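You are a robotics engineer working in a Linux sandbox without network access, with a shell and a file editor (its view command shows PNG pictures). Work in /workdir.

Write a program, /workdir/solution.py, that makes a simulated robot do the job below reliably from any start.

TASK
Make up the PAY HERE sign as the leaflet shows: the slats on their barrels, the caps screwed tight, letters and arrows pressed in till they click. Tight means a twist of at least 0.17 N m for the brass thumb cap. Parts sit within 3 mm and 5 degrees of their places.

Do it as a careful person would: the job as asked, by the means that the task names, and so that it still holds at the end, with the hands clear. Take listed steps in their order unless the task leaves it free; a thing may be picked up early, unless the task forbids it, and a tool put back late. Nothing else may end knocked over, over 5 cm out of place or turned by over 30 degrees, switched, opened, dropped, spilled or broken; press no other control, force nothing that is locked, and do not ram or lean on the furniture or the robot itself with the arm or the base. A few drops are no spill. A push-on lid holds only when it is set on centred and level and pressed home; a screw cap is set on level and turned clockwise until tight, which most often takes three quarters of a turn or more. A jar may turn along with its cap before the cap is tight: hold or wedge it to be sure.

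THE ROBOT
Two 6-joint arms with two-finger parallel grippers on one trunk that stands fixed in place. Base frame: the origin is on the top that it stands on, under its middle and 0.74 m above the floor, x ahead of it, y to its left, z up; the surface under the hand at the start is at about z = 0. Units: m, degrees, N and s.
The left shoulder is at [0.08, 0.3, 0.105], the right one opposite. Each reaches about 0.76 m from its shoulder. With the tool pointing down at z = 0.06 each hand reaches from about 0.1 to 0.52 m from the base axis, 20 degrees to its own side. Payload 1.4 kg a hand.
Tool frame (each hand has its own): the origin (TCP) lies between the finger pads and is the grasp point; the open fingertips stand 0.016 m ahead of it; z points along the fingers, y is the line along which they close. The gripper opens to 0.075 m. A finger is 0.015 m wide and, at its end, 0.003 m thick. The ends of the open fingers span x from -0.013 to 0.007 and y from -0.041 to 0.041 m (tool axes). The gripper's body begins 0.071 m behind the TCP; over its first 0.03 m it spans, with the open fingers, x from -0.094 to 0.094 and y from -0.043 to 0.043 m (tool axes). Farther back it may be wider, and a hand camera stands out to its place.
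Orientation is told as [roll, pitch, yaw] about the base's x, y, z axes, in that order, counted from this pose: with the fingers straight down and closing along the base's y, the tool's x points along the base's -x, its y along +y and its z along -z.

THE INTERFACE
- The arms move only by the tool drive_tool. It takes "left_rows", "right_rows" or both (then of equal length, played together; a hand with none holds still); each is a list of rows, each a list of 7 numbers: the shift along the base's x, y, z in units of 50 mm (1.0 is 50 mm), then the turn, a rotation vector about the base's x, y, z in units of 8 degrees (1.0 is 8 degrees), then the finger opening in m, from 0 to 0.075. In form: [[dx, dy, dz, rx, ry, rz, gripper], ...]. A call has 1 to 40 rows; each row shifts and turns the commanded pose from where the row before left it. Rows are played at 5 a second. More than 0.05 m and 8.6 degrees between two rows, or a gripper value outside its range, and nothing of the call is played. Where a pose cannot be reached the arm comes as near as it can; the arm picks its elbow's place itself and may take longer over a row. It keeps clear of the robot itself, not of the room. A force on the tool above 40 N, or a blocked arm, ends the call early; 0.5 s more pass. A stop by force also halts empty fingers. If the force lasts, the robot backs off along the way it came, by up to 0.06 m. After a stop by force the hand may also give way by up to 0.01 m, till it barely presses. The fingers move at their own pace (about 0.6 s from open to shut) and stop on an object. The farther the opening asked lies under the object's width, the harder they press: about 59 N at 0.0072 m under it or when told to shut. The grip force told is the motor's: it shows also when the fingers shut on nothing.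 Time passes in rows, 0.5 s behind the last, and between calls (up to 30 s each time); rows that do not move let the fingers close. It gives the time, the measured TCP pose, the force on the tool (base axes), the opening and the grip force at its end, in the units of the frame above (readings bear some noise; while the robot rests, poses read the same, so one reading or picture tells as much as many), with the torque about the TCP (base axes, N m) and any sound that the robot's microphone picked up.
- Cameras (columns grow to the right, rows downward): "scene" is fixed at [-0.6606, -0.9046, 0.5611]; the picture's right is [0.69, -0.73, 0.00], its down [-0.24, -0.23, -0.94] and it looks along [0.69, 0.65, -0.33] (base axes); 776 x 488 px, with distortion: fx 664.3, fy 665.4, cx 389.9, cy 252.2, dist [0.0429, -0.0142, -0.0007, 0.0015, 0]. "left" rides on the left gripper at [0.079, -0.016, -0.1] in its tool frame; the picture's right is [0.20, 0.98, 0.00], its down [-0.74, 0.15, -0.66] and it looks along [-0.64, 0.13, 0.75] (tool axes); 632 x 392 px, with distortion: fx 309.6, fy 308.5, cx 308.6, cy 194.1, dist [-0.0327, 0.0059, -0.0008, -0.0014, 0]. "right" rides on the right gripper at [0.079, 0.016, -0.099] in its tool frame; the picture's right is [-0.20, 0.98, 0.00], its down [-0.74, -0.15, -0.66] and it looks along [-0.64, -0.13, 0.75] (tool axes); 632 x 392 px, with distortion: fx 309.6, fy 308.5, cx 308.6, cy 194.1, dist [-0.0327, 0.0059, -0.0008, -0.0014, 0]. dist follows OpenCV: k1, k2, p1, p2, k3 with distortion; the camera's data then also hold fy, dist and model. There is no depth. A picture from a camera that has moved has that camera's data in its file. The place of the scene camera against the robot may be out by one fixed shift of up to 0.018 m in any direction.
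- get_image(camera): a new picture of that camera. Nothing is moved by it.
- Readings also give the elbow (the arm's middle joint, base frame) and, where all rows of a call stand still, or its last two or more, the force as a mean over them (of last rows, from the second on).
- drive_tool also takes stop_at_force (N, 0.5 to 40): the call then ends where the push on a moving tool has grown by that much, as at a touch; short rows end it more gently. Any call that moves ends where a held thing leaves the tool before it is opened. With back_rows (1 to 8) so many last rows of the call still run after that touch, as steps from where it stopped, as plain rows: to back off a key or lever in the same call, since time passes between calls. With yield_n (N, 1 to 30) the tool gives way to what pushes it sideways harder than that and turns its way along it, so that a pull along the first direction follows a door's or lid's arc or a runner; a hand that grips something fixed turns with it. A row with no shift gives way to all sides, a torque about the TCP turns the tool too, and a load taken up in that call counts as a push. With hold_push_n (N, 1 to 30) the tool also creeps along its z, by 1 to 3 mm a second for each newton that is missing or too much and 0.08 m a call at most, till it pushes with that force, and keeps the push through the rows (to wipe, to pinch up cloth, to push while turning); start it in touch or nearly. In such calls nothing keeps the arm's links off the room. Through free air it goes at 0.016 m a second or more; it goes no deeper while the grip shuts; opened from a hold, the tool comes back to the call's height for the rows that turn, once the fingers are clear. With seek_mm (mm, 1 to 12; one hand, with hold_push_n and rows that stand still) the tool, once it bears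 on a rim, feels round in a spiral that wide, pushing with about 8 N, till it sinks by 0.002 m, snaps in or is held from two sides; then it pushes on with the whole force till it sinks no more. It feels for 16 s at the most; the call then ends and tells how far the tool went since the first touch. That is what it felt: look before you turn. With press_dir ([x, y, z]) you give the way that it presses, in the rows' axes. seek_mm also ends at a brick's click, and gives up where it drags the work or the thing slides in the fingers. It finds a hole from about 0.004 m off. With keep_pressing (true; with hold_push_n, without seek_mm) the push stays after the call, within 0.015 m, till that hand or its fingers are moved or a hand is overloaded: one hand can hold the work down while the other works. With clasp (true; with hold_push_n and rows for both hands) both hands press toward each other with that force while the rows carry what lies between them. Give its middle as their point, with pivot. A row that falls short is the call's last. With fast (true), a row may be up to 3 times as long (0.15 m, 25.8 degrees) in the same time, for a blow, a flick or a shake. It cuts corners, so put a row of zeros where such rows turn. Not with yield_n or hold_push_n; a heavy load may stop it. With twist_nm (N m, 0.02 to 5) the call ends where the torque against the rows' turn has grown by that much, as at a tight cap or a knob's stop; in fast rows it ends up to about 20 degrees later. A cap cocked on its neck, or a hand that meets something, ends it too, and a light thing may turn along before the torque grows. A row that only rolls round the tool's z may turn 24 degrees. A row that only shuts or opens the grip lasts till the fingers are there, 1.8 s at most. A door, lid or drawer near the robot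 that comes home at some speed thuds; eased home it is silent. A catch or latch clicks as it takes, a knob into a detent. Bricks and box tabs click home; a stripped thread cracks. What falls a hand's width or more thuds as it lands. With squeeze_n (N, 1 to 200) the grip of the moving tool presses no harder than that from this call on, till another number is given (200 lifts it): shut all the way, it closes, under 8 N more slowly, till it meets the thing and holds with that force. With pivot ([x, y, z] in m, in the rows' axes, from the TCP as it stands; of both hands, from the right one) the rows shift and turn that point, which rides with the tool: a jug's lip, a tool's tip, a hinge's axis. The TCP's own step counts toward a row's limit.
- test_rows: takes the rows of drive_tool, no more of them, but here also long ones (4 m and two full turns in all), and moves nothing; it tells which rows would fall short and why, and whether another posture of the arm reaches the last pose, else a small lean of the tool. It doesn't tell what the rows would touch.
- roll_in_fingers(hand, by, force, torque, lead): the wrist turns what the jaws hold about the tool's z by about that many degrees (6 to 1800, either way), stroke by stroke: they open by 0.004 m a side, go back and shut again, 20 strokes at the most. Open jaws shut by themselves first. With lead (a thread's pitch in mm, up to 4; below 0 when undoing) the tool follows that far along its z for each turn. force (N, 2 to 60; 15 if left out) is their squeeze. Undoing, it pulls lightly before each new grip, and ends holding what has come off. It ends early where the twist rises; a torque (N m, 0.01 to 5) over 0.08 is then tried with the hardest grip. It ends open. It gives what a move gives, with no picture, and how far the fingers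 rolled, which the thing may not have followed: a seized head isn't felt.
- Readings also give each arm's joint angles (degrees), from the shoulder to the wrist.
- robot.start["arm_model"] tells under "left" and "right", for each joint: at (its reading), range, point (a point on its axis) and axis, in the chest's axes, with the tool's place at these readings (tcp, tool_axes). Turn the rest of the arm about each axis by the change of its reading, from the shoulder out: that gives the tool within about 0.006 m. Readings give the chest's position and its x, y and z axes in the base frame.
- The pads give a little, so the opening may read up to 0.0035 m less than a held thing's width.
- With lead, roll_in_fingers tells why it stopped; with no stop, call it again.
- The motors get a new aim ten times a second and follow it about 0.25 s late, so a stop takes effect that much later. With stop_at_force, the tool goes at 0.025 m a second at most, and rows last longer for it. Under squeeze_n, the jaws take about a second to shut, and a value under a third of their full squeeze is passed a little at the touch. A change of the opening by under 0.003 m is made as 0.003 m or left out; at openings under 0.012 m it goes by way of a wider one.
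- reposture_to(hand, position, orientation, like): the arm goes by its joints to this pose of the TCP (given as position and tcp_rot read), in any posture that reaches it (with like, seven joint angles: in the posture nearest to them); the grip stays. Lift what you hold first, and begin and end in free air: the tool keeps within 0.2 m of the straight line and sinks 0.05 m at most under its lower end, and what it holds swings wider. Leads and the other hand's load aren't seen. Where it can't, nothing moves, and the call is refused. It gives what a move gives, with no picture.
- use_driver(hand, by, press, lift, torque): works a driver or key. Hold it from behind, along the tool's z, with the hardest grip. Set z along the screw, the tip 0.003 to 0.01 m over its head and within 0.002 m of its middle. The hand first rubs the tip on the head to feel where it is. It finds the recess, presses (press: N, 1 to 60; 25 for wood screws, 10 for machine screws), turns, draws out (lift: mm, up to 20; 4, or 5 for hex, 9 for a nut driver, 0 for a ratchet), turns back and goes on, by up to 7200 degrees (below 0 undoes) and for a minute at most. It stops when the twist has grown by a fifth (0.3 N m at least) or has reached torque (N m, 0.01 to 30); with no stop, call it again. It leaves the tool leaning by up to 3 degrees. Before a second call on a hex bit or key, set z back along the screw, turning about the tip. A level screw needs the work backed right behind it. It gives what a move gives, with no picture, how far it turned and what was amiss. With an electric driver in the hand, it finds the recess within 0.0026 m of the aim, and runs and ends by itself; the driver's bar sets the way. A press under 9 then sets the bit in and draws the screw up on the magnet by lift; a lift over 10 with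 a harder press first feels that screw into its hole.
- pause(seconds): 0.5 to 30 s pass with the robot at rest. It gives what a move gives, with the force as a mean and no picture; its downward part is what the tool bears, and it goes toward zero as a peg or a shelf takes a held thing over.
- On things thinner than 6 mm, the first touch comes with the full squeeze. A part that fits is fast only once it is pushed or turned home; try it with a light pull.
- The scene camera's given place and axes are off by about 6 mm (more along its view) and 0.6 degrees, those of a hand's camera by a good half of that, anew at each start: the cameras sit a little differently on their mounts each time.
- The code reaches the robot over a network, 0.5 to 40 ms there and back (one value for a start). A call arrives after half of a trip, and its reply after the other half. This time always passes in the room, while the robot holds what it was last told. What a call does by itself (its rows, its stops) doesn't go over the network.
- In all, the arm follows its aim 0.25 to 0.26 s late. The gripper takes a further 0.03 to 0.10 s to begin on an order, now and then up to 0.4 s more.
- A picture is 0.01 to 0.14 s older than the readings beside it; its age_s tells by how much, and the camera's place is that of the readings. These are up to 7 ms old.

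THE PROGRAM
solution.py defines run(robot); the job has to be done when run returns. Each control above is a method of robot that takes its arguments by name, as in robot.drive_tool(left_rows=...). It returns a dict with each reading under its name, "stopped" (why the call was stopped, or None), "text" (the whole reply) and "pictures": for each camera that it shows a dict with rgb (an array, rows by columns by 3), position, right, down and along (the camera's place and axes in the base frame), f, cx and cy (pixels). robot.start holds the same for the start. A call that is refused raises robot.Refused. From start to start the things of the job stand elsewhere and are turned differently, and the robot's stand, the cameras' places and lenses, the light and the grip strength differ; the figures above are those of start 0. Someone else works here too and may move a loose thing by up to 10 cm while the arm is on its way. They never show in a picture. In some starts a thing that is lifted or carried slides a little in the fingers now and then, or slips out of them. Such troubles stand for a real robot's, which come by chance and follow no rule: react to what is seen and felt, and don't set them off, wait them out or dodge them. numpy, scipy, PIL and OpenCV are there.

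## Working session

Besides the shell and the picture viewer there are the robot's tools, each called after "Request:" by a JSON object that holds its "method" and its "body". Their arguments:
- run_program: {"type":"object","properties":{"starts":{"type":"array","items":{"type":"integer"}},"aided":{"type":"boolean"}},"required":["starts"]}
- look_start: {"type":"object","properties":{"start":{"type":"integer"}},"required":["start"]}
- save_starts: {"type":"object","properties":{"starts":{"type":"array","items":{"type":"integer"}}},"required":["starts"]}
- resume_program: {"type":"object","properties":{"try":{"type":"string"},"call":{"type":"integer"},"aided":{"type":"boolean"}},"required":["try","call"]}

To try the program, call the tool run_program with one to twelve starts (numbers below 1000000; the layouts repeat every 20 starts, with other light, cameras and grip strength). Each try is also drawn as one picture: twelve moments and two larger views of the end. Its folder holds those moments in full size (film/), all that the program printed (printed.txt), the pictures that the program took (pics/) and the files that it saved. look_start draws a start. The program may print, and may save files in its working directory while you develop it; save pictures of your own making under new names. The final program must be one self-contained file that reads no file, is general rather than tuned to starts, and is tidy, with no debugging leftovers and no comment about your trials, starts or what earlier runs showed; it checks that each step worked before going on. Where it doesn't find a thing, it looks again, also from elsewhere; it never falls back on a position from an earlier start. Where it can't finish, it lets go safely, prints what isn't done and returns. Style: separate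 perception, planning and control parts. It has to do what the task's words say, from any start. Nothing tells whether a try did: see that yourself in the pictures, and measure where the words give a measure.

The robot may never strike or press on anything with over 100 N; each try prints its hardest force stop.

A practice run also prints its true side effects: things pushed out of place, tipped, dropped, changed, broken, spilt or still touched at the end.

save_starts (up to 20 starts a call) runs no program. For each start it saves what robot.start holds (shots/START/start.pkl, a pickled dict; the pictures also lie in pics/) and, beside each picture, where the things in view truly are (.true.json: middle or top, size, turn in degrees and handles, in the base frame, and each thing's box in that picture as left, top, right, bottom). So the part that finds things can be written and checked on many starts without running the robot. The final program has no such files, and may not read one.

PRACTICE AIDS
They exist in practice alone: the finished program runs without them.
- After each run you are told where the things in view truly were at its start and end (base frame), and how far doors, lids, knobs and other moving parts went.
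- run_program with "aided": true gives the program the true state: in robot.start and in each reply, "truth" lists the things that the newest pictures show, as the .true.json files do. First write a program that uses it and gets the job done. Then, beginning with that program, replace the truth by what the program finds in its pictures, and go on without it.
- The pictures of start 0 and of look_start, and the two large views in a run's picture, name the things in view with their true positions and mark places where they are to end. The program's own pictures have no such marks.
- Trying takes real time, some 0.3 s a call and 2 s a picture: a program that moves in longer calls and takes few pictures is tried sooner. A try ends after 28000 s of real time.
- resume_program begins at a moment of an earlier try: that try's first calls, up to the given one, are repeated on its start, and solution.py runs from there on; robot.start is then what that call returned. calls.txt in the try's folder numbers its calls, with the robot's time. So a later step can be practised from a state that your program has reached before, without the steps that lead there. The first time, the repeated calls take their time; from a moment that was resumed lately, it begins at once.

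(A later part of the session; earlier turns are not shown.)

```bash
cd /workdir; cat src/60_planning.py src/70_arms.py src/80_skills.py
```

```text
# =====================================================================
# Planning: grasps, places to set a part down, and ways through the air
# =====================================================================

# Where a part can be pinched: x, y (mm), the direction away from the camera (degrees), width (mm), cost.
PINCHES = {
    "E": [(-1, 0, 0, 44, 0), (-1, 0, 180, 44, 0), (-1.5, 0, 90, 25.8, 0.5), (-1.5, 0, -90, 25.8, 0.5)],
    "H": [(0, 0, 90, 32.6, 0), (0, 0, -90, 32.6, 0), (11, 0, 0, 44, 0.5), (-11, 0, 180, 44, 0.5)],
    "P": [(-9, 0, 0, 44, 0), (-9, 0, 180, 44, 0), (0, 8, 90, 32, 0.7), (0, 8, -90, 32, 0.7)],
    "R": [(-10, 0, 0, 44, 0), (-10, 0, 180, 44, 0), (-0.7, 8.5, 90, 32.2, 0.7), (-0.7, 8.5, -90, 32.2, 0.7)],
    "A": [(6.5, 0, 0, 44, 0), (-6.5, 0, 180, 44, 0)],
    "Y": [(0, -12, -90, 10.3, 0.5), (6, 0, 0, 44, 0), (-6, 0, 180, 44, 0)],
    "arrow": [(0, 9, 90, 12.4, 0), (0, 0, 0, 44, 1), (0, 0, 180, 44, 1)],
    "barrel": [(0, 0, heading, 20, 0) for heading in range(0, 360, 15)],
    "cap": [(0, 0, heading, 25, 0) for heading in range(0, 360, 15)],
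    **{slat: [(0, 0, 0, 56, 0), (0, 0, 180, 56, 0)] for slat in SLATS},
}
PINCH_DEPTH = {"barrel": 0.013, "cap": 0.0105}
LEAD_IN = {"barrel": STUD_LENGTH, "cap": STUD_LENGTH - SLAT_TOP, **dict.fromkeys(SLATS, STUD_LENGTH - BARREL_HEIGHT),
           **dict.fromkeys(LETTERS, PEG_LENGTH)}   # from the first touch to the seat
PARKED = np.array([55, -5, 115, 75, 0, 0]) * DEG
SURVEY = np.array([(swing, 6, 99, 81, -40, -75) for swing in (65, 35, 5, -20, -45)] + [(-40, 0, 100, 78, 0, 0)]
                  + [(swing, 4, 101, 81, 40, 85) for swing in (-70, -45, -20, 5, 30, 58)]) * DEG


def mirrored(hand, q):
    return q * (SIDE[hand], 1, 1, 1, SIDE[hand], SIDE[hand])


@dataclass(eq=False)
class Grasp:
    offset: np.ndarray   # the tool in the part's axes
    width: float
    tilt: float
    cost: float

    @property
    def opening(self):
        return min(MAX_OPENING, self.width + 0.014)


@functools.lru_cache(maxsize=None)
def grasps(kind):
    result = []
    for (x, y, heading, width, cost), tilt in itertools.product(PINCHES[kind], (0, 10, 20, 30, 38, -12, -24)):
        depth = PINCH_DEPTH.get(kind, 0.009) - 0.005 * abs(np.sin(tilt * DEG))
        tip = pose(rz(heading * DEG) @ ry(-tilt * DEG) @ DOWN, (x * MM, y * MM, -depth))
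        result.append(Grasp(tip @ pose(None, (0, 0, -FINGERTIP)), width * MM, tilt * DEG,
                            cost + abs(tilt) / 8 + (tilt / 20) ** 2))
    return result


@functools.lru_cache(maxsize=None)
def gripper_points(hand, opening):
    """Points on the outside of the gripper, its camera and the wrist, in the tool's axes."""
    edges = [FINGER_OUTER, FINGER_FRONT, np.vstack([FINGER_BACK, (-0.094, 0.01, -0.071)]),
             np.array([(-5.6, 2, 15.8), (-28, 6, -13), (-50, 18, -52)]) * MM]
    line = np.vstack([np.linspace(a, b, 5)[:-1] for edge in edges for a, b in zip(edge, edge[1:])])
    cube = np.array(list(itertools.product((-1, 1), repeat=3)))
    body = [(x, y, z) for x in (-0.094, -0.045, 0.012) for y in (-0.05, 0, 0.05) for z in (-0.071, -0.11)]
    wrist = [(x, y, z) for x in (-0.085, -0.005) for y in (-0.04, 0.04) for z in (-0.16, -0.22)]
    return np.vstack([finger_points(line, -1, opening), finger_points(line, 1, opening), body, wrist,
                      CAMERA_MOUNT[hand][:3, 3] + (0.006, 0, -0.006) + 0.02 * cube])


def skin(kind):
    """Points all over a part's underside."""
    outline = footprint(kind)
    if kind in SLATS:
        outline = np.array([(x, y) for x in np.linspace(-0.15, 0.15, 21) for y in (-0.028, 0, 0.028)])
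    return at_height(np.vstack([outline, (0, 0)]), -HEIGHT[kind])


class Obstacles:
    """The bench's height map, grown by a few margins."""
    MARGINS = (0.002, 0.006, 0.014)

    def __init__(self, heights):
        self.grown = [cv2.dilate(heights, disc(2 * margin / FINE.pace + 1)) for margin in self.MARGINS]

    def room(self, points, level):
        """The least height of a cloud of points, or of each of many, over the grown map."""
        return np.min(points[..., 2] - FINE.value(self.grown[level], points), axis=-1)

    def crowding(self, points):
        tight = np.clip(-self.room(points, 0), 0, 0.03)
        return ((tight > 0) * 12 + tight * 1500 + (self.room(points, 1) < -0.001) * 2.0
                + (self.room(points, 2) < -0.001) * 0.7)


def spread_out(poses, points):
    return np.asarray(points) @ np.swapaxes(poses[..., :3, :3], -1, -2) + poses[..., None, :3, 3]


class Planner:
    def __init__(self, world):
        self.world, self.estimator = world, world.estimator

    def slack(self, hand, T):
        """How far the joints stay from their limits at these tool poses; negative if out of reach."""
        q = self.estimator.joints(hand, T)
        return np.nan_to_num(np.minimum(q - JOINT_LOW, JOINT_HIGH - q).min(axis=-1), nan=-1.0)

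    def visit_cost(self, hand, kind, poses, obstacles, rise):
        """For each of the part's poses and each grasp, the cost of bringing the tool there from above."""
        options = grasps(kind)
        tools = poses[:, None] @ np.array([grasp.offset for grasp in options])
        above = tools.copy()
        above[..., 2, 3] += rise
        slack = np.minimum(self.slack(hand, tools), self.slack(hand, above))
        cost = np.where(slack > 1.5 * DEG, 2 * np.exp(-slack / (5 * DEG)), np.inf)
        for k, grasp in enumerate(options):
            fits = np.isfinite(cost[:, k])
            if fits.any():
                cost[fits, k] += obstacles.crowding(spread_out(tools[fits, k], gripper_points(hand, grasp.opening)))
        return cost

    def seats(self, slot):
        """The poses in which a part fills its slot."""
        T = self.world.place_of(slot)
        turns = np.arange(0, 360, 15) if slot.kind in BRASS else (0, 180) if slot.kind == "H" else (0,)
        return np.array([T @ pose(rz(angle * DEG)) for angle in turns])

    def fitting_cost(self, hand, slot, obstacles):
        """For each seat and grasp, the cost of fitting the part."""
        seats = self.seats(slot)
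        cost = self.visit_cost(hand, slot.kind, seats, obstacles, LEAD_IN[slot.kind] + 0.008)
        tilts = np.abs([grasp.tilt for grasp in grasps(slot.kind)])
        cost += np.where(tilts > (0 if slot.kind == "cap" else 21 * DEG), np.inf, tilts / (4 * DEG))
        return seats, cost

    def resting_places(self, part, obstacles):
        """Free places between the arms where the part can be set down, with their costs."""
        slat = part.kind in SLATS
        xs, ys = np.arange(0.09, 0.47, 0.02), np.arange(-0.44, 0.45, 0.02)
        poses = []
        for x, y in itertools.product(xs, ys):
            floor = self.world.rests("barrel", x, y, 0)[0][2, 3] - BARREL_HEIGHT
            if slat or (floor in (0, ) and abs(y) < 0.3 or abs(floor - PLATE_SIZE[2]) < 0.002) and (
                    obstacles.room(at_height(circle(0.018 if part.kind in BRASS else 0.028, 12, (x, y)), floor), 1) > -0.002
                    and obstacles.room(np.array([[x, y, floor]]), 2) > -0.002):
                poses += [flat(x, y, floor + HEIGHT[part.kind], yaw * DEG) for yaw in range(0, 360, 15 if slat else 30)]
        poses = np.array(poses).reshape(-1, 4, 4)
        if slat:
            underside = spread_out(poses, skin(part.kind))
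            level = np.abs(FINE.value(obstacles.grown[0], underside) - underside[..., 2]) < 0.002
            poses = poses[(obstacles.room(underside, 1) > -0.002) & level[:, 15:48].all(axis=1)]
        return poses

    def transfer(self, part, slot):
        """The next carry for this part as cost, hand, grasp, goal and whether that goal is the slot."""
        obstacles = Obstacles(self.world.heights(without=part))
        own = np.array([grasp.cost for grasp in grasps(part.kind)])
        taking = {hand: self.visit_cost(hand, part.kind, part.pose[None], obstacles, 0.022)[0] + own for hand in HANDS}
        fitting = {hand: self.fitting_cost(hand, slot, obstacles) for hand in HANDS}
        plans = []
        for hand in HANDS:
            seats, cost = fitting[hand]
            seat, k = np.unravel_index(np.argmin(cost + taking[hand]), cost.shape)
            plans.append((cost[seat, k] + taking[hand][k], hand, grasps(part.kind)[k], seats[seat], True))
        if min(plan[0] for plan in plans) > REGRASP_COST:
            places = self.resting_places(part, obstacles)
            visiting = {hand: self.visit_cost(hand, part.kind, places, obstacles, 0.022) for hand in HANDS}
            onward = np.min([visiting[hand] + own + fitting[hand][1].min(axis=0) for hand in HANDS], axis=(0, 2))
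            onward = np.minimum(onward, 30 + 50 * norm(places[:, :2, 3] - self.world.place_of(slot)[:2, 3]))
            for hand in HANDS:
                cost = taking[hand] + visiting[hand] + onward[:, None] + REGRASP_COST
                cost += 2 * norm(places[:, :2, 3] - part.pose[:2, 3])[:, None]
                if cost.size:
                    place, k = np.unravel_index(np.argmin(cost), cost.shape)
                    plans.append((cost[place, k], hand, grasps(part.kind)[k], places[place], False))
        return min(plans, key=lambda plan: plan[0])

    def reachable_above(self, hand, T, rise):
        """A pose over T, drawn back toward the arm's base as far as the joints ask."""
        inward = (BASE[hand] - T[:3, 3]) * (1, 1, 0)
        inward /= norm(inward)
        for lean in np.arange(0, 31, 3) * DEG:
            for back in (0, 0.3, 0.6):
                above = pose(turn(np.cross((0, 0, 1), inward) * lean) @ T[:3, :3], T[:3, 3] + rise * (inward * back + (0, 0, 1)))
                if self.slack(hand, above) > 1.5 * DEG:
                    return above
        return T

    def route(self, hand, start, goal, points, obstacles):
        """Joint readings to pass through, so that these points of the tool stay clear on the way."""
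        def lifted(q, share):
            return q + share * (np.r_[q[0], np.array([-8, 108, 80]) * DEG, q[4:]] - q)

        def room(a, b):
            count = int(np.abs(a - b).max() / (2.5 * DEG)) + 2
            poses = np.array([self.estimator.tool(hand, q, 0) for q in np.linspace(a, b, count)])
            return obstacles.room(spread_out(poses, points), 2)

        shares = (0, 0.15, 0.3, 0.5, 0.75, 1)
        best = (-np.inf, None)
        for up, down in sorted(itertools.product(shares, shares), key=sum):
            way = [start, lifted(start, up), lifted(goal, down), goal]
            rooms = np.concatenate([room(a, b) for a, b in zip(way, way[1:]) if np.any(a != b)] or [[1.0]])
            place = np.arange(len(rooms))
            wanted = np.minimum(0.018, np.minimum(rooms[0] + 0.004 * (place - 1), rooms[-1] + 0.004 * (place[::-1] - 1)))
            spare = (rooms - wanted).min()
            if spare > best[0]:
                best = (spare, [b for a, b in zip(way, way[1:]) if np.any(a != b)])
            if spare >= 0:
                break
        log('route', hand, up, down, 'spare', best[0] * 1000) if best[0] < 0 else None  #D
        return best[1]


REGRASP_COST = 9.0


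# =====================================================================
# Control: moving an arm
# =====================================================================

ROW_SHIFT, ROW_TURN = 0.05, 8 * DEG


class Arm:
    """One arm. Poses given to it and told by it are true ones, as the estimator has them."""

    def __init__(self, robot, hand, estimator):
        self.robot, self.hand, self.estimator = robot, hand, estimator
        self.lag, self.q = 0.0, None
        self.note(robot.start)
        self.asked_opening = min(self.opening, MAX_OPENING)

    def note(self, reply):
        roll, pitch, yaw = np.array(reply[f"{self.hand}_tcp_rot"]) * DEG
        self.read = pose(rz(yaw) @ ry(pitch) @ rx(roll) @ DOWN, reply[f"{self.hand}_position"])
        self.opening = reply[f"{self.hand}_width"]
        self.force = np.array(reply[f"{self.hand}_ft_force"])
        self.moment = np.array(reply[f"{self.hand}_moment"])
        self.follow(inverse(self.hand, self.read))
        return reply

    def follow(self, q):
        """Keeps track of the side of its play that the base joint is on."""
        if self.q is not None:
            self.lag = float(np.clip(self.lag + (q[0] - self.q[0]) / USUAL_PLAY, -1, 1))
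        self.q = q

    @property
    def pose(self):
        return self.estimator.tool(self.hand, self.q, self.lag)

    def picture(self):
        view = View(self.hand, self.robot.get_image(camera=self.hand)["pictures"][self.hand], self.opening, self.lag)
        self.q = view.q
        return view

    def drive(self, path, opening=None, hold=0, **options):
        """Plays a list of poses, given as they will read."""
        if opening is not None:
            self.asked_opening = float(np.clip(opening, 0, MAX_OPENING))
        rows, last = [], self.read
        for T in path:
            shift, rotation = T[:3, 3] - last[:3, 3], turn_vector(T[:3, :3] @ last[:3, :3].T)
            count = int(max(norm(shift) / ROW_SHIFT, norm(rotation) / ROW_TURN) * 1.02) + 1
            rows += [[*map(float, np.r_[shift / ROW_SHIFT, rotation / ROW_TURN] / count), self.asked_opening]] * count
            last = T
        rows += [[0, 0, 0, 0, 0, 0, self.asked_opening]] * hold
        for first in range(0, len(rows), 40):
            reply = self.note(self.robot.drive_tool(**{f"{self.hand}_rows": rows[first:first + 40]}, **options))
            if reply["stopped"]:
                break
        return reply

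    def swing(self, *goals, opening=None, pace=0.04):
        """Goes through joint readings, each leg a straight line in the joints' space."""
        path, start = [], self.q
        for goal in goals:
            probes = [forward(self.hand, q) for q in np.linspace(start, goal, 9)]
            steps = np.array([difference(a, b) for a, b in zip(probes, probes[1:])])
            count = int(8 * max(norm(steps[:, :3]).max() / pace, norm(steps[:, 3:]).max() / ROW_TURN * 1.05)) + 1
            path += [forward(self.hand, q) for q in np.linspace(start, goal, count + 1)[1:]]
            start = goal
        return self.drive(path, opening, hold=1)

    def reading_for(self, T):
        """The pose that the tool will read when it truly has the pose T, as far as the joints allow."""
        q = self.estimator.joints(self.hand, T, self.lag)
        if not np.all(np.isfinite(q)):
            return self.read
        lag = np.clip(self.lag + (q[0] - self.q[0]) / (2 * USUAL_PLAY), -1, 1)
        q = self.estimator.joints(self.hand, T, lag)
        return forward(self.hand, np.clip(q, JOINT_LOW, JOINT_HIGH))

    def go(self, *goals, pace=0.015, opening=None, hold=1, **options):
        """Goes through these poses in straight lines, by at most pace a row."""
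        path, start = [], self.pose
        for goal in goals:
            way = difference(start, goal)
            count = int(max(norm(way[:3]) / pace, norm(way[3:]) / (6 * DEG))) + 1
            path += [self.reading_for(blend(start, goal, k / count)) for k in range(1, count + 1)]
            start = goal
        return self.drive(path, opening, hold, **options)

    def settle(self, T, within=0.0008, tries=3):
        for _ in range(tries):
            miss = difference(self.pose, T)
            if norm(miss[:3]) < within and norm(miss[3:]) < 1.0 * DEG:
                break
            self.go(T)

    def press(self, force, rows=3, **options):
        """Creeps straight down till the tool pushes with this force."""
        return self.drive([], hold=rows, hold_push_n=force, press_dir=[0, 0, -1], **options)

    def grip(self, opening, **options):
        return self.drive([], opening, hold=1, **options)


# =====================================================================
# Control: taking, carrying and fitting parts
# =====================================================================

class Setback(Exception):
    """A step did not work; the bench has to be looked at again."""


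@dataclass(eq=False)
class Hold:
    """A part in the fingers."""
    arm: Arm
    part: Part
    grasp: Grasp
    inside: np.ndarray   # the part in the tool's axes
    taken: np.ndarray    # the same, as it was when the fingers shut

    @property
    def pose(self):
        return self.arm.pose @ self.inside

    def tool_for(self, T):
        return T @ inv(self.inside)


class Worker:
    def __init__(self, robot):
        self.robot = robot
        self.world = World()
        self.planner = Planner(self.world)
        self.arms = {hand: Arm(robot, hand, self.world.estimator) for hand in HANDS}

    # ----- looking and travelling

    def survey(self):
        views = []
        for hand, arm in self.arms.items():
            arm.swing(mirrored(hand, PARKED), opening=0)
        for hand, arm in self.arms.items():
            for q in SURVEY:
                arm.swing(mirrored(hand, q))
                views.append(arm.picture())
            arm.swing(mirrored(hand, PARKED))
        self.world.set_out(views)

    def look(self, arm, hold=None):
        view = arm.picture()
        self.world.take_in(view, [hold] if hold else [])
        return view

    def park(self, arm):
        if norm(arm.q - mirrored(arm.hand, PARKED)) > 5 * DEG:
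            self.travel(arm, mirrored(arm.hand, PARKED))

    def travel(self, arm, goal, hold=None, opening=None):
        """Goes through free air to a pose or to joint readings."""
        q = goal if goal.ndim == 1 else inverse(arm.hand, arm.reading_for(goal))
        points = gripper_points(arm.hand, round(max(arm.opening, opening or 0), 2))
        if hold:
            points = np.vstack([points, apply(hold.inside, skin(hold.part.kind))])
        obstacles = Obstacles(self.world.heights())
        reply = arm.swing(*self.planner.route(arm.hand, arm.q, q, points, obstacles), opening=opening)
        if reply["stopped"]:
            log('travel stopped', reply["stopped"])  #D
            raise Setback("the way was blocked")

    # ----- taking

    def relocate(self, arm, part):
        """Measures the part anew from where the hand is."""
        view = self.look(arm)
        if part.kind in SLATS:
            if part.kind in self.world.lost and not self.world.find_slat(view, part.kind):
                raise Setback(f"the {part.kind} slat is not where it was")
            part.pose = self.world.estimator.poses[part.kind]
            return
        T, fit = measure(view, part.kind, part.pose, view.cover(self.world.bodies(without=part)), 0.005)
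        log('relocate', part.kind, 'q', quality(fit), fit and (round(fit.found, 2), round(fit.shown, 2), round(fit.strain)), mm(difference(part.pose, T)))  #D
        if fit is None or fit.found < 0.6:
            raise Setback(f"the {part.kind} is not where it was")
        part.pose = T @ pose(rz(yaw_of(part.pose) - yaw_of(T))) if part.kind in BRASS else T

    def take(self, arm, part, grasp):
        self.park(self.arms[OTHER[arm.hand]])
        self.travel(arm, self.planner.reachable_above(arm.hand, part.pose @ grasp.offset, 0.05), opening=grasp.opening)
        self.relocate(arm, part)
        arm.go(raised(part.pose @ grasp.offset, 0.018))
        self.relocate(arm, part)
        goal = part.pose @ grasp.offset
        arm.settle(raised(goal, 0.016))
        arm.go(goal, pace=0.006)
        log('at grasp', mm(difference(goal, arm.pose)), 'F', arm.force)  #D
        arm.settle(goal, tries=2)
        if norm(difference(goal, arm.pose)[:3]) > 0.004:
            raise Setback(f"the fingers did not get round the {part.kind}")
        inside = inv(arm.pose) @ part.pose
        reply = arm.grip(0)
        log('gripped', arm.opening * 1000, 'of', grasp.width * 1000, reply[arm.hand + '_grasp_force'], mm(difference(goal, arm.pose)), 'F', arm.force)  #D
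        if abs(arm.opening + 0.001 - grasp.width) > 0.004:
            raise Setback(f"the {part.kind} is not in the fingers")
        planned = inv(grasp.offset)
        inside = moved(planned, (inside[:3, 3] - planned[:3, 3]) * (1, 0, 1))
        hold = Hold(arm, part, grasp, inside, inside)
        self.world.lift(part)
        arm.go(raised(arm.pose, 0.022), pace=0.008)
        self.feel(hold, self.look(arm, hold), first=True)
        return hold

    def feel(self, hold, view, first=False):
        """Measures how the part sits in the fingers."""
        kind = hold.part.kind
        edges_from = functools.partial(outline_edges, kind)
        cover = view.cover(grow=2)
        pads = adjoint(inv(hold.taken) @ pose(None, (0, 0, 0.011)))
        sigma = np.array([1.0 * MM, 0.4 * MM, 0.6 * MM, 0.6 * DEG, (1.5 if kind in SLATS + tuple(LEAN) else 0.7) * DEG, 0.8 * DEG])
        expected = inv(view.mount) @ hold.inside
        fit = fit_edges(view, edges_from, expected, pads @ np.diag(sigma ** 2) @ pads.T, cover, (6, 4, 3, 2, 1.5),
                        inv(view.mount) @ hold.taken)
        if fit is None or fit.found < 0.5:
            log('feel failed', fit and fit.found, hold.arm.opening * 1000)  #D
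            raise Setback(f"the {kind} does not sit in the fingers as it should")
        inside = view.mount @ fit.X
        log('feel', kind, (round(fit.found, 2), round(fit.shown, 2), round(fit.strain)), mm(difference(pose(None, hold.inside[:3, 3]), inside @ pose(hold.inside[:3, :3].T))), 'w', hold.arm.opening * 1000)  #D
        log_fit(view, kind, fit.X)  #D
        hold.inside = inside

    # ----- fitting

    def aim(self, hold, seat_of, height):
        """Brings the part over its seat, by what the camera shows."""
        arm = hold.arm
        for _ in range(3):
            self.feel(hold, self.look(arm, hold))
            goal = raised(seat_of(), height)
            miss = difference(goal, hold.pose)
            log('aim', mm(miss), 'lag', arm.lag, 'lost', self.world.lost)  #D
            if norm(miss[:2]) < 0.001 and abs(miss[2]) < 0.003 and norm(miss[3:]) < 1 * DEG:
                break
            arm.go(hold.tool_for(goal))
            arm.settle(hold.tool_for(goal), 0.0007, 2)
```

```bash
cd /workdir; cat dev/exp2.py dev/exp3.py dev/tail_log.py dev/tail_rec.py dev/rec.py build.py mk.py dev/showc.py dev/t7.py dev/t8.py dev/t9.py dev/t6.py dev/util.py
```

```text
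import traceback
def run(robot):
    robot=begin(robot); W=Worker(robot); W.survey(); w=W.world
    log([(p.kind,round(p.quality,2)) for p in w.loose])
    for n,slot in enumerate(w.slots):
      if n in (0,4,6,10): checkpoint(W,str(n))
      for attempt in range(3):
       arm=None
       try:
        if slot.kind in SLATS: parts=[Part(slot.kind,w.estimator.poses[slot.kind])]
        else: parts=[p for p in w.loose if p.kind==slot.kind]
        if not parts: break
        part=min(parts,key=lambda p:gap(p.pose,w.place_of(slot)))
        cost,hand,grasp,goal,final=W.planner.transfer(part,slot)
        log('PLAN',slot.kind,hand,cost,final,'tilt',grasp.tilt/DEG,'width',grasp.width*1000)
        if cost>45: break
        arm=W.arms[hand]
        hold=W.take(arm,part,grasp)
        if not final:
            W.travel(arm,hold.tool_for(raised(goal,0.02)),hold); W.feel(hold,W.look(arm,hold))
            arm.go(hold.tool_for(raised(goal,0.003))); r=arm.press(3); log('setdown',mm(difference(goal,hold.pose)),said(r))
            T=hold.pose; arm.grip(grasp.opening); arm.go(raised(arm.pose,0.035))
            part.pose=resting(part.kind,*T[:2,3],yaw_of(T),goal[2,3]-HEIGHT[part.kind])
            if part.kind in SLATS: w.estimator.put(part.kind,part.pose,spread(3,0.3,0.1,2)); w.lifted.discard(part.kind)
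            else: w.loose.append(part)
            W.relocate(arm,part)
            continue
        rel=inv(w.place_of(slot))@goal; seat=lambda:w.place_of(slot)@rel; lead=LEAD_IN[slot.kind]
        W.travel(arm,hold.tool_for(raised(seat(),lead+0.012)),hold)
        W.aim(hold,seat,lead+0.004)
        force={'barrel':6,'cap':5,'oak':8,'walnut':8}.get(slot.kind,20)
        t=r0=None
        r=arm.press(force,seek_mm=3); log('seek',slot.kind,mm(difference(seat(),hold.pose)),'F',arm.force,'M',arm.moment*100,'t',r['t'],said(r))
        try: W.feel(hold,W.look(arm,hold)); log('after',mm(difference(seat(),hold.pose)))
        except Setback: pass
        if slot.kind=='cap':
            for k in range(3):
                r=robot.roll_in_fingers(hand=hand,by=720,force=20,torque=0.25,lead=1.25); arm.note(r); arm.asked_opening=arm.opening
                log('roll',mm(difference(seat(),hold.pose)),'w',arm.opening*1000,'F',arm.force,'M',arm.moment*100,'t',r['t'],said(r)); W.look(arm,hold)
                if 'twist' in r['text'] or 'tight' in r['text']: break
        T=hold.pose
        arm.grip(grasp.opening); arm.go(raised(arm.pose,0.035 if slot.kind!='barrel' else 0.05)); slot.done=True
        if slot.kind in SLATS: w.estimator.put(slot.kind,T,spread(2,3,1,1)); w.lifted.discard(slot.kind)
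        view=W.look(arm)
        if slot.kind in SLATS: log('CHECK',mm(difference(seat(),w.estimator.poses[slot.kind])),w.lost)
        else:
            T,fit=measure(view,slot.kind,seat(),view.cover(w.bodies(without=slot)),0.003,sigma=spread(3,4,3,5)); log('CHECK',quality(fit),mm(difference(seat(),T)))
        break
       except Setback as e:
        log('SETBACK',e); arm.grip(0.06); arm.go(raised(arm.pose,0.04)); 
        if slot.kind in SLATS: return
        if part in w.loose: w.loose.remove(part)
        w.spot_parts(W.look(arm))
       except Exception:
        log(traceback.format_exc()); return
    for a in W.arms.values(): W.park(a)
import traceback,os,pickle
def fetch(W,kind):
    w=W.world; best=None
    for slot in [s for s in w.slots if s.kind==kind]:
        for part in ([Part(kind,w.estimator.poses[kind])] if kind in SLATS else [p for p in w.loose if p.kind==kind]):
            if min(norm(part.pose[:2,3]-BASE[h][:2]) for h in HANDS)<0.15: continue
            plan=W.planner.transfer(part,slot)
            if plan[4] and (best is None or plan[0]<best[0][0]): best=(plan,part,slot)
    if best is None: return None
    (cost,hand,grasp,goal,final),part,slot=best
    log('PLAN',kind,hand,cost,'tilt',grasp.tilt/DEG,'width',grasp.width*1000)
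    if cost>11: return None
    hold=W.take(W.arms[hand],part,grasp); rel=inv(w.place_of(slot))@goal; seat=lambda:w.place_of(slot)@rel
    W.travel(hold.arm,hold.tool_for(raised(seat(),LEAD_IN[kind]+0.012)),hold); W.aim(hold,seat,LEAD_IN[kind]+0.004)
    return hold,seat,slot
def capture(W,kinds):
    for kind in kinds:
        got=fetch(W,kind)
        if got: break
    hold,seat,slot=got; arm=hold.arm; lead=LEAD_IN[kind]; rng=np.random.default_rng(0)
    err=lambda:mm(difference(raised(seat(),lead),hold.pose))
    for n in range(36):
        r=(0,1,2,3)[n%4]*MM; a=rng.uniform(0,7); off=flat(r*np.cos(a),r*np.sin(a),0)
        up=hold.tool_for(raised(seat()@off,lead+0.003)); arm.go(up); arm.settle(up,0.0006,2); W.feel(hold,W.look(arm,hold)); e0=err()
        low=hold.tool_for(raised(seat()@off,lead-0.005)); arm.go(low,pace=0.002,hold=2); e1=err(); f1=arm.force; m='-'; e2=f2=None; t0=0;t=0
        if e1[2]>-2.2:
            m='ABC'[(n//4)%3]; t0=arm.drive([],hold=1)['t']
            ring=[moved(arm.read,(R*np.cos(k*np.pi/4),R*np.sin(k*np.pi/4),0)) for R in (0.0025,0.005) for k in range(9)]+[arm.read]
            if m=='A': rr=arm.drive(ring,hold=1)
            if m=='B': rr=arm.press(3,seek_mm=9)
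            if m=='C': rr=arm.drive(ring,hold=1,hold_push_n=1.5,press_dir=[0,0,-1])
            e2=err(); f2=arm.force; t=rr['t']
        log('TRIAL',kind,r*1000,'aim',e0,'down',e1,f1,m,e2,f2,round(t-t0), 'SNAP' if m!='-' and 'snap' in rr['text'] else '')
        if m!='-' and 'snap' in rr['text']: return
        arm.go(raised(arm.pose,0.008-err()[2]*MM),pace=0.004)
def strokes(W):
    hold,seat,slot=fetch(W,'cap'); arm=hold.arm; err=lambda:mm(difference(seat(),hold.pose))
    r=arm.press(4,seek_mm=8); log('set',err(),said(r)); T0=hold.tool_for(raised(seat(),0.004))
    at=lambda a,z:raised(pose(None,seat()[:3,3])@pose(rz(a))@pose(None,-seat()[:3,3])@T0,z)
    A=np.arange(-360,361,4)*DEG; ok=np.array([W.planner.slack(arm.hand,at(a,0))>6*DEG for a in A]); i=j=len(A)//2
    while ok[i-1]: i-=1
    while ok[j+1]: j+=1
    lo,hi=A[i],A[j]; log('range',lo/DEG,hi/DEG); now=0; z=0; total=0
    for n in range(14):
        arm.grip(0.04); arm.go(*[at(a,z) for a in np.linspace(now,hi,5)[1:]]); arm.settle(at(hi,z)); view=W.look(arm)
        T,fit=measure(view,'cap',raised(seat(),z+0.004),view.cover(grow=2),0.002,sigma=spread(0.5,4,2,5)); log('cap at',quality(fit),mm(difference(seat(),T)))
        arm.grip(0); m0=arm.moment
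        r=arm.go(*[at(a,z-0.001) for a in np.linspace(hi,lo,5)[1:]],twist_nm=0.2,hold=2); now=hi+wrap(yaw_of(arm.pose@inv(at(hi,0)))+2.5)-2.5; total+=hi-now
        log('stroke',n,round((hi-now)/DEG),round(total/DEG),err(),'F',arm.force,'M',m0*100,arm.moment*100,'t',r['t'],said(r)); z-=0.0007
        if r['stopped']:
            for k in range(14):
                r=arm.drive([pose(rz(-3*DEG)@arm.read[:3,:3],arm.read[:3,3])],hold=3); log('  more',k,round(yaw_of(arm.read)/DEG,1),'F',arm.force,'M',arm.moment*100,said(r))
                if 'heard' in r['text'] or abs(arm.moment[2])>0.9: break
            break
    arm.grip(0.04); arm.go(raised(arm.pose,0.03))
def reach(W,robot):
    arm=W.arms['left']; arm.swing(np.array([0,-5,115,75,0,0])*DEG,opening=0.05); rng=np.random.default_rng(0); out=[]
    for n in range(700):
        if n%2: r=rng.uniform(0.04,0.19); a=rng.uniform(-100,100)*DEG; p=BASE['left']+(r*np.cos(a),r*np.sin(a),0)
        else: p=np.array([rng.uniform(0.0,0.2),rng.uniform(-0.2,0.22),0])
        p[2]=rng.uniform(0.015,0.09); T=pose(rz(rng.uniform(0,7))@ry(rng.choice([0,0,0,-10,-20,-30,12,24])*DEG)@DOWN,p); q=inverse('left',T)
        if not np.all((q>JOINT_LOW+.01)&(q<JOINT_HIGH-.01)): continue
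        via=np.r_[np.clip(q[0],-1.1,1.1),arm.q[1:4],0,q[5]]
        Q=list(np.linspace(arm.q,via,9)[1:])+list(np.linspace(via,q,13)[1:]); rows=[]; last=arm.read
        for x in Q:
            X=forward('left',x); rows.append([*map(float,(X[:3,3]-last[:3,3])/.05),*map(float,turn_vector(X[:3,:3]@last[:3,:3].T)/(8*DEG)),0.05]); last=X
        try: r=robot.test_rows(left_rows=rows); out.append((Q,r['text']))
        except robot.Refused as e: out.append((Q,'REFUSED '+str(e)))
        pickle.dump(out,open('reach.pkl','wb'))
def run(robot):
    robot=begin(robot); W=Worker(robot); n=int(os.getcwd().split('start')[-1])
    try:
        if n==8: return reach(W,robot._robot)
        W.survey()
        if n in(9,12): return strokes(W)
        capture(W,{3:'PRH',5:'ERP',7:['arrow','H','R'],1:['barrel'],2:['cap'],4:'YAR',6:['oak','walnut']}[n])
    except Exception: log(traceback.format_exc())

np.set_printoptions(precision=1, suppress=True, linewidth=200)
_LOG = {'file': None, 'robot': None}
def said(r):
    keep=[l for l in r['text'].splitlines() if not l.startswith(('t:','left','right','chest'))]
    return ' | '.join(keep)+(' STOP '+str(r['stopped']) if r['stopped'] else '')
def log(*a):
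    r = _LOG['robot']
    print(f'c{getattr(r, "_count", 0)}', *[f'{x:.2f}' if isinstance(x, float) else x for x in a], file=_LOG['file'], flush=True)
def mm(T):
    if T is None: return None
    v = difference(np.eye(4), T) if np.ndim(T) == 2 else np.asarray(T)
    return np.r_[v[:3] * 1000, v[3:] / DEG]
def log_fit(view, kind, X):
    if _LOG.get('fits'):
        import pickle
        pickle.dump((getattr(_LOG['robot'], '_count', 0), kind, X), _LOG['fits']); _LOG['fits'].flush()
def begin(robot):
    robot = _Recorder(robot); _LOG.update(file=open('log.txt', 'w'), robot=robot, fits=open('fits.pkl', 'wb')); cv2.setNumThreads(1)
    return robot
def checkpoint(worker, name):
    import pickle
    pickle.dump((worker.world, {h: (a.lag, a.q, a.asked_opening) for h, a in worker.arms.items()}), open(f'cp_{name}.pkl', 'wb')); log('CHECKPOINT', name)

import pickle as _pickle
class _Recorder:
    def __init__(self, robot):
        self._robot, self.start, self.Refused = robot, robot.start, robot.Refused
        self._file = open('rec.pkl', 'wb'); self._count = 0
        self._save('start', {}, robot.start)
    def _save(self, name, kwargs, reply):
        slim = dict(reply)
        slim['pictures'] = {c: {**{k: v for k, v in p.items() if k != 'rgb'},
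                                'png': cv2.imencode('.png', np.ascontiguousarray(p['rgb']), [cv2.IMWRITE_PNG_COMPRESSION, 1])[1]}
                            for c, p in (reply.get('pictures') or {}).items()}
        _pickle.dump((name, kwargs, slim), self._file); self._file.flush()
    def __getattr__(self, name):
        def call(**kwargs):
            reply = getattr(self._robot, name)(**kwargs)
            self._count += 1
            self._save(name, kwargs, reply)
            return reply
        return call
import pickle,cv2,glob,numpy as np
def path(run):
    return sorted(glob.glob(f'/workdir/runs/{run}'))[-1] if '*' in run else f'/workdir/runs/{run}'
def records(run,pictures=True):
    f=open(path(run)+'/rec.pkl','rb')
    while True:
        try: name,kw,reply=pickle.load(f)
        except Exception: return
        if pictures:
            for p in reply['pictures'].values(): p['rgb']=cv2.imdecode(p['png'],1)
        yield name,kw,reply
class Done(BaseException): pass
class Replay:
    class Refused(Exception): pass
    def __init__(s,run):
        s.it=records(run); s.start=next(s.it)[2]; s._count=0
    def __getattr__(s,name):
        def call(**k):
            try: n,kw,r=next(s.it)
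            except StopIteration: raise Done('end of record')
            s._count+=1
            if n!=name or k.get('camera')!=kw.get('camera'): raise Done(f'call {s._count}: {name} but recorded {n}')
            return r
        return call
import glob,sys,re
src=''.join(open(f).read() for f in sorted(glob.glob('/workdir/src/[0-9]*.py')))
open('/workdir/dev/sol.py','w').write(src+open('/workdir/dev/tail_rec.py').read()+open('/workdir/dev/tail_log.py').read())
if len(sys.argv)>1 and sys.argv[1]=='final':
    open('/workdir/solution.py','w').write(''.join(l for l in src.splitlines(True) if not l.rstrip().endswith('#D')).rstrip()+'\n')
"""mk.py exp.py : solution.py = import of the built sources (frozen copy) + experiment"""
import sys,subprocess
subprocess.run(['python3','/workdir/build.py'])
open('/workdir/solution.py','w').write("import sys\nsys.path.insert(0,'/workdir/dev')\nfrom sol import *\nimport sol\n"+open(sys.argv[1]).read())
"""showc.py cols scale crop run:call run:call ... -> tmp/a.png ; crop=1 shows the finger region only; fits of that call are overlaid when crop<0"""
import sys,cv2,numpy as np,pickle
sys.path.insert(0,'/workdir')
from tools_montage import montage
from rec import *
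from sol import *
cols,scale,crop=int(sys.argv[1]),float(sys.argv[2]),int(sys.argv[3]); want={}
items=[]
for a in sys.argv[4:]:
    run,cs=a.split(':')
    for c in cs.split(','): items.append((run,int(c)))
got={}
for run in {r for r,_ in items}:
    cs={c for r,c in items if r==run}
    for i,(n,k,r) in enumerate(records(run,False)):
        if i in cs:
            if n!='get_image': print('no picture',run,i); continue
            got[run,i]=(k['camera'],r['pictures'][k['camera']])
def fits(run,c):
    f=open(path(run)+'/fits.pkl','rb')
    while True:
        try: x=pickle.load(f)
        except Exception: return
        if x[0]==c: yield x[1:]
ims=[];labels=[]
for it in items:
    if it not in got: continue
    h,p=got[it]; p['rgb']=cv2.imdecode(p['png'],1); im=cv2.resize(p['rgb'][...,::-1],None,fx=scale,fy=scale,interpolation=cv2.INTER_CUBIC)
    if crop<0:
        v=View(h,p,0.02)
        for kind,X in fits(*it):
            for u in v.project(apply(X,model_edges(kind,inv(X)[:3,3]).points)):
                if np.all(np.abs(u)<2000): cv2.circle(im,tuple(np.round((u+.5)*scale-.5).astype(int)),0 if scale<2.5 else 1,(255,0,255),-1)
    if abs(crop)==1: im=im[int(90*scale):int(250*scale),int(215*scale):int(405*scale)]
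    ims.append(np.ascontiguousarray(im[::-1,::-1])); labels.append(f'{it[0][-2:]} c{it[1]}')
montage(ims,cols,'/workdir/tmp/a.png',labels=labels,scale=1)
import sys,numpy as np
from rec import *
np.set_printoptions(precision=1,suppress=True,linewidth=200)
a,b=int(sys.argv[2]),int(sys.argv[3]); cmd={}; last={}
for i,(n,k,r) in enumerate(records(sys.argv[1],False)):
    if 'left_position' not in r: continue
    for h in('left','right'):
        p=np.array(r[h+'_position'])*1000
        if h not in cmd: cmd[h]=p.copy(); last[h]=p
        if h+'_rows' in k or k.get('hand')==h:
            rows=np.array(k.get(h+'_rows',np.zeros((1,7)))); d=rows[:,:3].sum(0)*50; cmd[h]+=d
            if a<=i<=b: print(i,h[0],len(rows),'t',round(r['t'],1),'cmd',d,'got',p-last[h],'off',p-cmd[h],'F',np.array(r[h+'_ft_force']),'q',np.array(r[h+'_joint angles']),{x:y for x,y in k.items() if 'rows' not in x},r['stopped'] or '')
        last[h]=p
import sys,numpy as np
from rec import *
import collections
for run in sys.argv[1:]:
  seen=collections.Counter()
  for i,(n,k,r) in enumerate(records(run,False)):
    if 'left_position' not in r: continue
    keep=' | '.join(l for l in r['text'].splitlines() if not l.startswith(('t:','left_','right_','chest','stops so','left joints','right joints','the left tool went','the right tool went','fingers','strokes')))
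    if keep and 'sank' not in keep and i:
        h='left' if 'left_rows' in k else 'right'
        key=keep[:50]; seen[key]+=1
        if seen[key]<3: print(run,i,h,r[h+'_joint angles'],keep[:260])
import sys,os,pickle,copy
sys.path.insert(0,'/workdir/dev')
from rec import *
import sol
from sol import *
run=sys.argv[1]; os.makedirs('/tmp/rp'+run,exist_ok=True); os.chdir('/tmp/rp'+run)
out=[]; orig=Worker.feel; state={'n':0}
def feel(self,hold,view,first=False):
    if first: state['n']+=1; state['prior']=hold.inside.copy()
    out.append(dict(n=state['n'],call=sol._LOG['robot']._count,kind=hold.part.kind,view=copy.copy(view),prior=state['prior'],grasp=hold.grasp,poses=copy.deepcopy(self.world.estimator.poses)))
    return orig(self,hold,view,first)
Worker.feel=feel
g=dict(vars(sol)); exec(open('/workdir/dev/exp2.py').read(),g)
def begin(r): sol._LOG.update(file=open('log.txt','w'),robot=r); cv2.setNumThreads(1); return r
g['begin']=begin
try: g['run'](Replay(run))
except Done as e: print(e)
pickle.dump(out,open(f'/workdir/tmp/feel_{run}.pkl','wb')); print(run,len(out))
from util import *
import pickle,time
for s in eval(sys.argv[1]):
    w=pickle.load(open(f'../tmp/w{s}.pkl','rb')); P=Planner(w); t=time.time(); line=f'{s}:'
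    for slot in w.slots:
        if slot.kind in SLATS: part=Part(slot.kind,w.estimator.poses[slot.kind])
        else:
            c=[p for p in w.loose if p.kind==slot.kind]
            if not c: line+=' MISSING'; continue
            part=min(c,key=lambda p:gap(p.pose,w.place_of(slot)))
        line+=f' | {slot.kind}'
        for n in range(4):
            cost,h,g,goal,final=P.transfer(part,slot)
            line+=f' {h[0]}{cost:.0f}'+(f't{g.tilt/DEG:.0f}' if g.tilt else '')+('' if final else f'>({goal[0,3]:.2f},{goal[1,3]:.2f}'+(f',{yaw_of(goal)/DEG:.0f}' if slot.kind in SLATS else '')+')')
            part.pose=goal
            if slot.kind in SLATS: w.estimator.poses[slot.kind]=goal
            if final: break
        slot.done=True
        if part in w.loose: w.loose.remove(part)
    print(line,f'{time.time()-t:.0f}s',flush=True)
import sys,json; sys.path.insert(0,'/workdir')
from sol import *
from rec import *
from tools_montage import montage
np.set_printoptions(precision=2,suppress=True,linewidth=220)
def load_views(run):
    est=Estimator(); out=[]; R=None
    class Rb: pass
    for i,(n,k,r) in enumerate(records(run)):
        if n=='start':
            rb=Rb(); rb.start=r; arms={h:Arm(rb,h,est) for h in HANDS}
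        elif 'left_position' in r:
            for h in HANDS:
                if h+'_rows' in k or k.get('hand')==h: arms[h].note(r)
        if n=='get_image' and k['camera'] in HANDS:
            a=arms[k['camera']]; v=View(a.hand,r['pictures'][a.hand],a.opening,a.lag); a.q=v.q; v.call=i; out.append(v)
    return out
def overlay(view,items,scale=2,mask=None):
    im=cv2.resize(view.rgb[...,::-1].copy(),None,fx=scale,fy=scale,interpolation=cv2.INTER_CUBIC)
    for kind,X,*c in items:
        e=model_edges(kind,inv(X)[:3,3]) if kind else finger_edges(inv(X)[:3,3],view.opening)
        for p in view.project(apply(X,e.points)):
            if abs(p).max()<2000: cv2.circle(im,tuple(np.round(((p+0.5)*scale-0.5)*16).astype(int)),12,c[0] if c else (255,0,255),-1,cv2.LINE_AA,4)
    return im[::-1,::-1].copy()
def truth(start):
    out=[]
    for f in glob.glob(f'/workdir/shots/{start%20}/pics/*.true.json'):
        for t in json.load(open(f))['things']:
            if not any(np.allclose(t['centre'],o['centre'],atol=0.002) for o in out): out.append(t)
    return out
def cal_views(s):
    import pickle
    V=load_views(f'007_start{s}')
    for v,(c,m,w) in zip(V,pickle.load(open(f'/workdir/tmp/cams{s}.pkl','rb'))): v.camera,v.mount,v.white=c,m,w
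    return V,pickle.load(open(f'/workdir/tmp/obs{s}.pkl','rb'))[2]
NAMES={'brass barrel':'barrel','brass thumb cap':'cap','red arrow':'arrow','oak slat':'oak','walnut slat':'walnut'}
def kind_of(n): return NAMES.get(n,n[0].upper() if 'shaped' in n else n)
def gauge(w,s):
    T={kind_of(t['name']):t for t in truth(s)}; a=np.array([complex(*w.estimator.poses[k][:2,3]) for k in SLATS]); b=np.array([complex(*T[k]['centre'][:2]) for k in SLATS])
    f=(b[1]-b[0])/(a[1]-a[0]); f/=abs(f); o=b.mean()-f*a.mean(); return flat(o.real,o.imag,0,np.angle(f))
```

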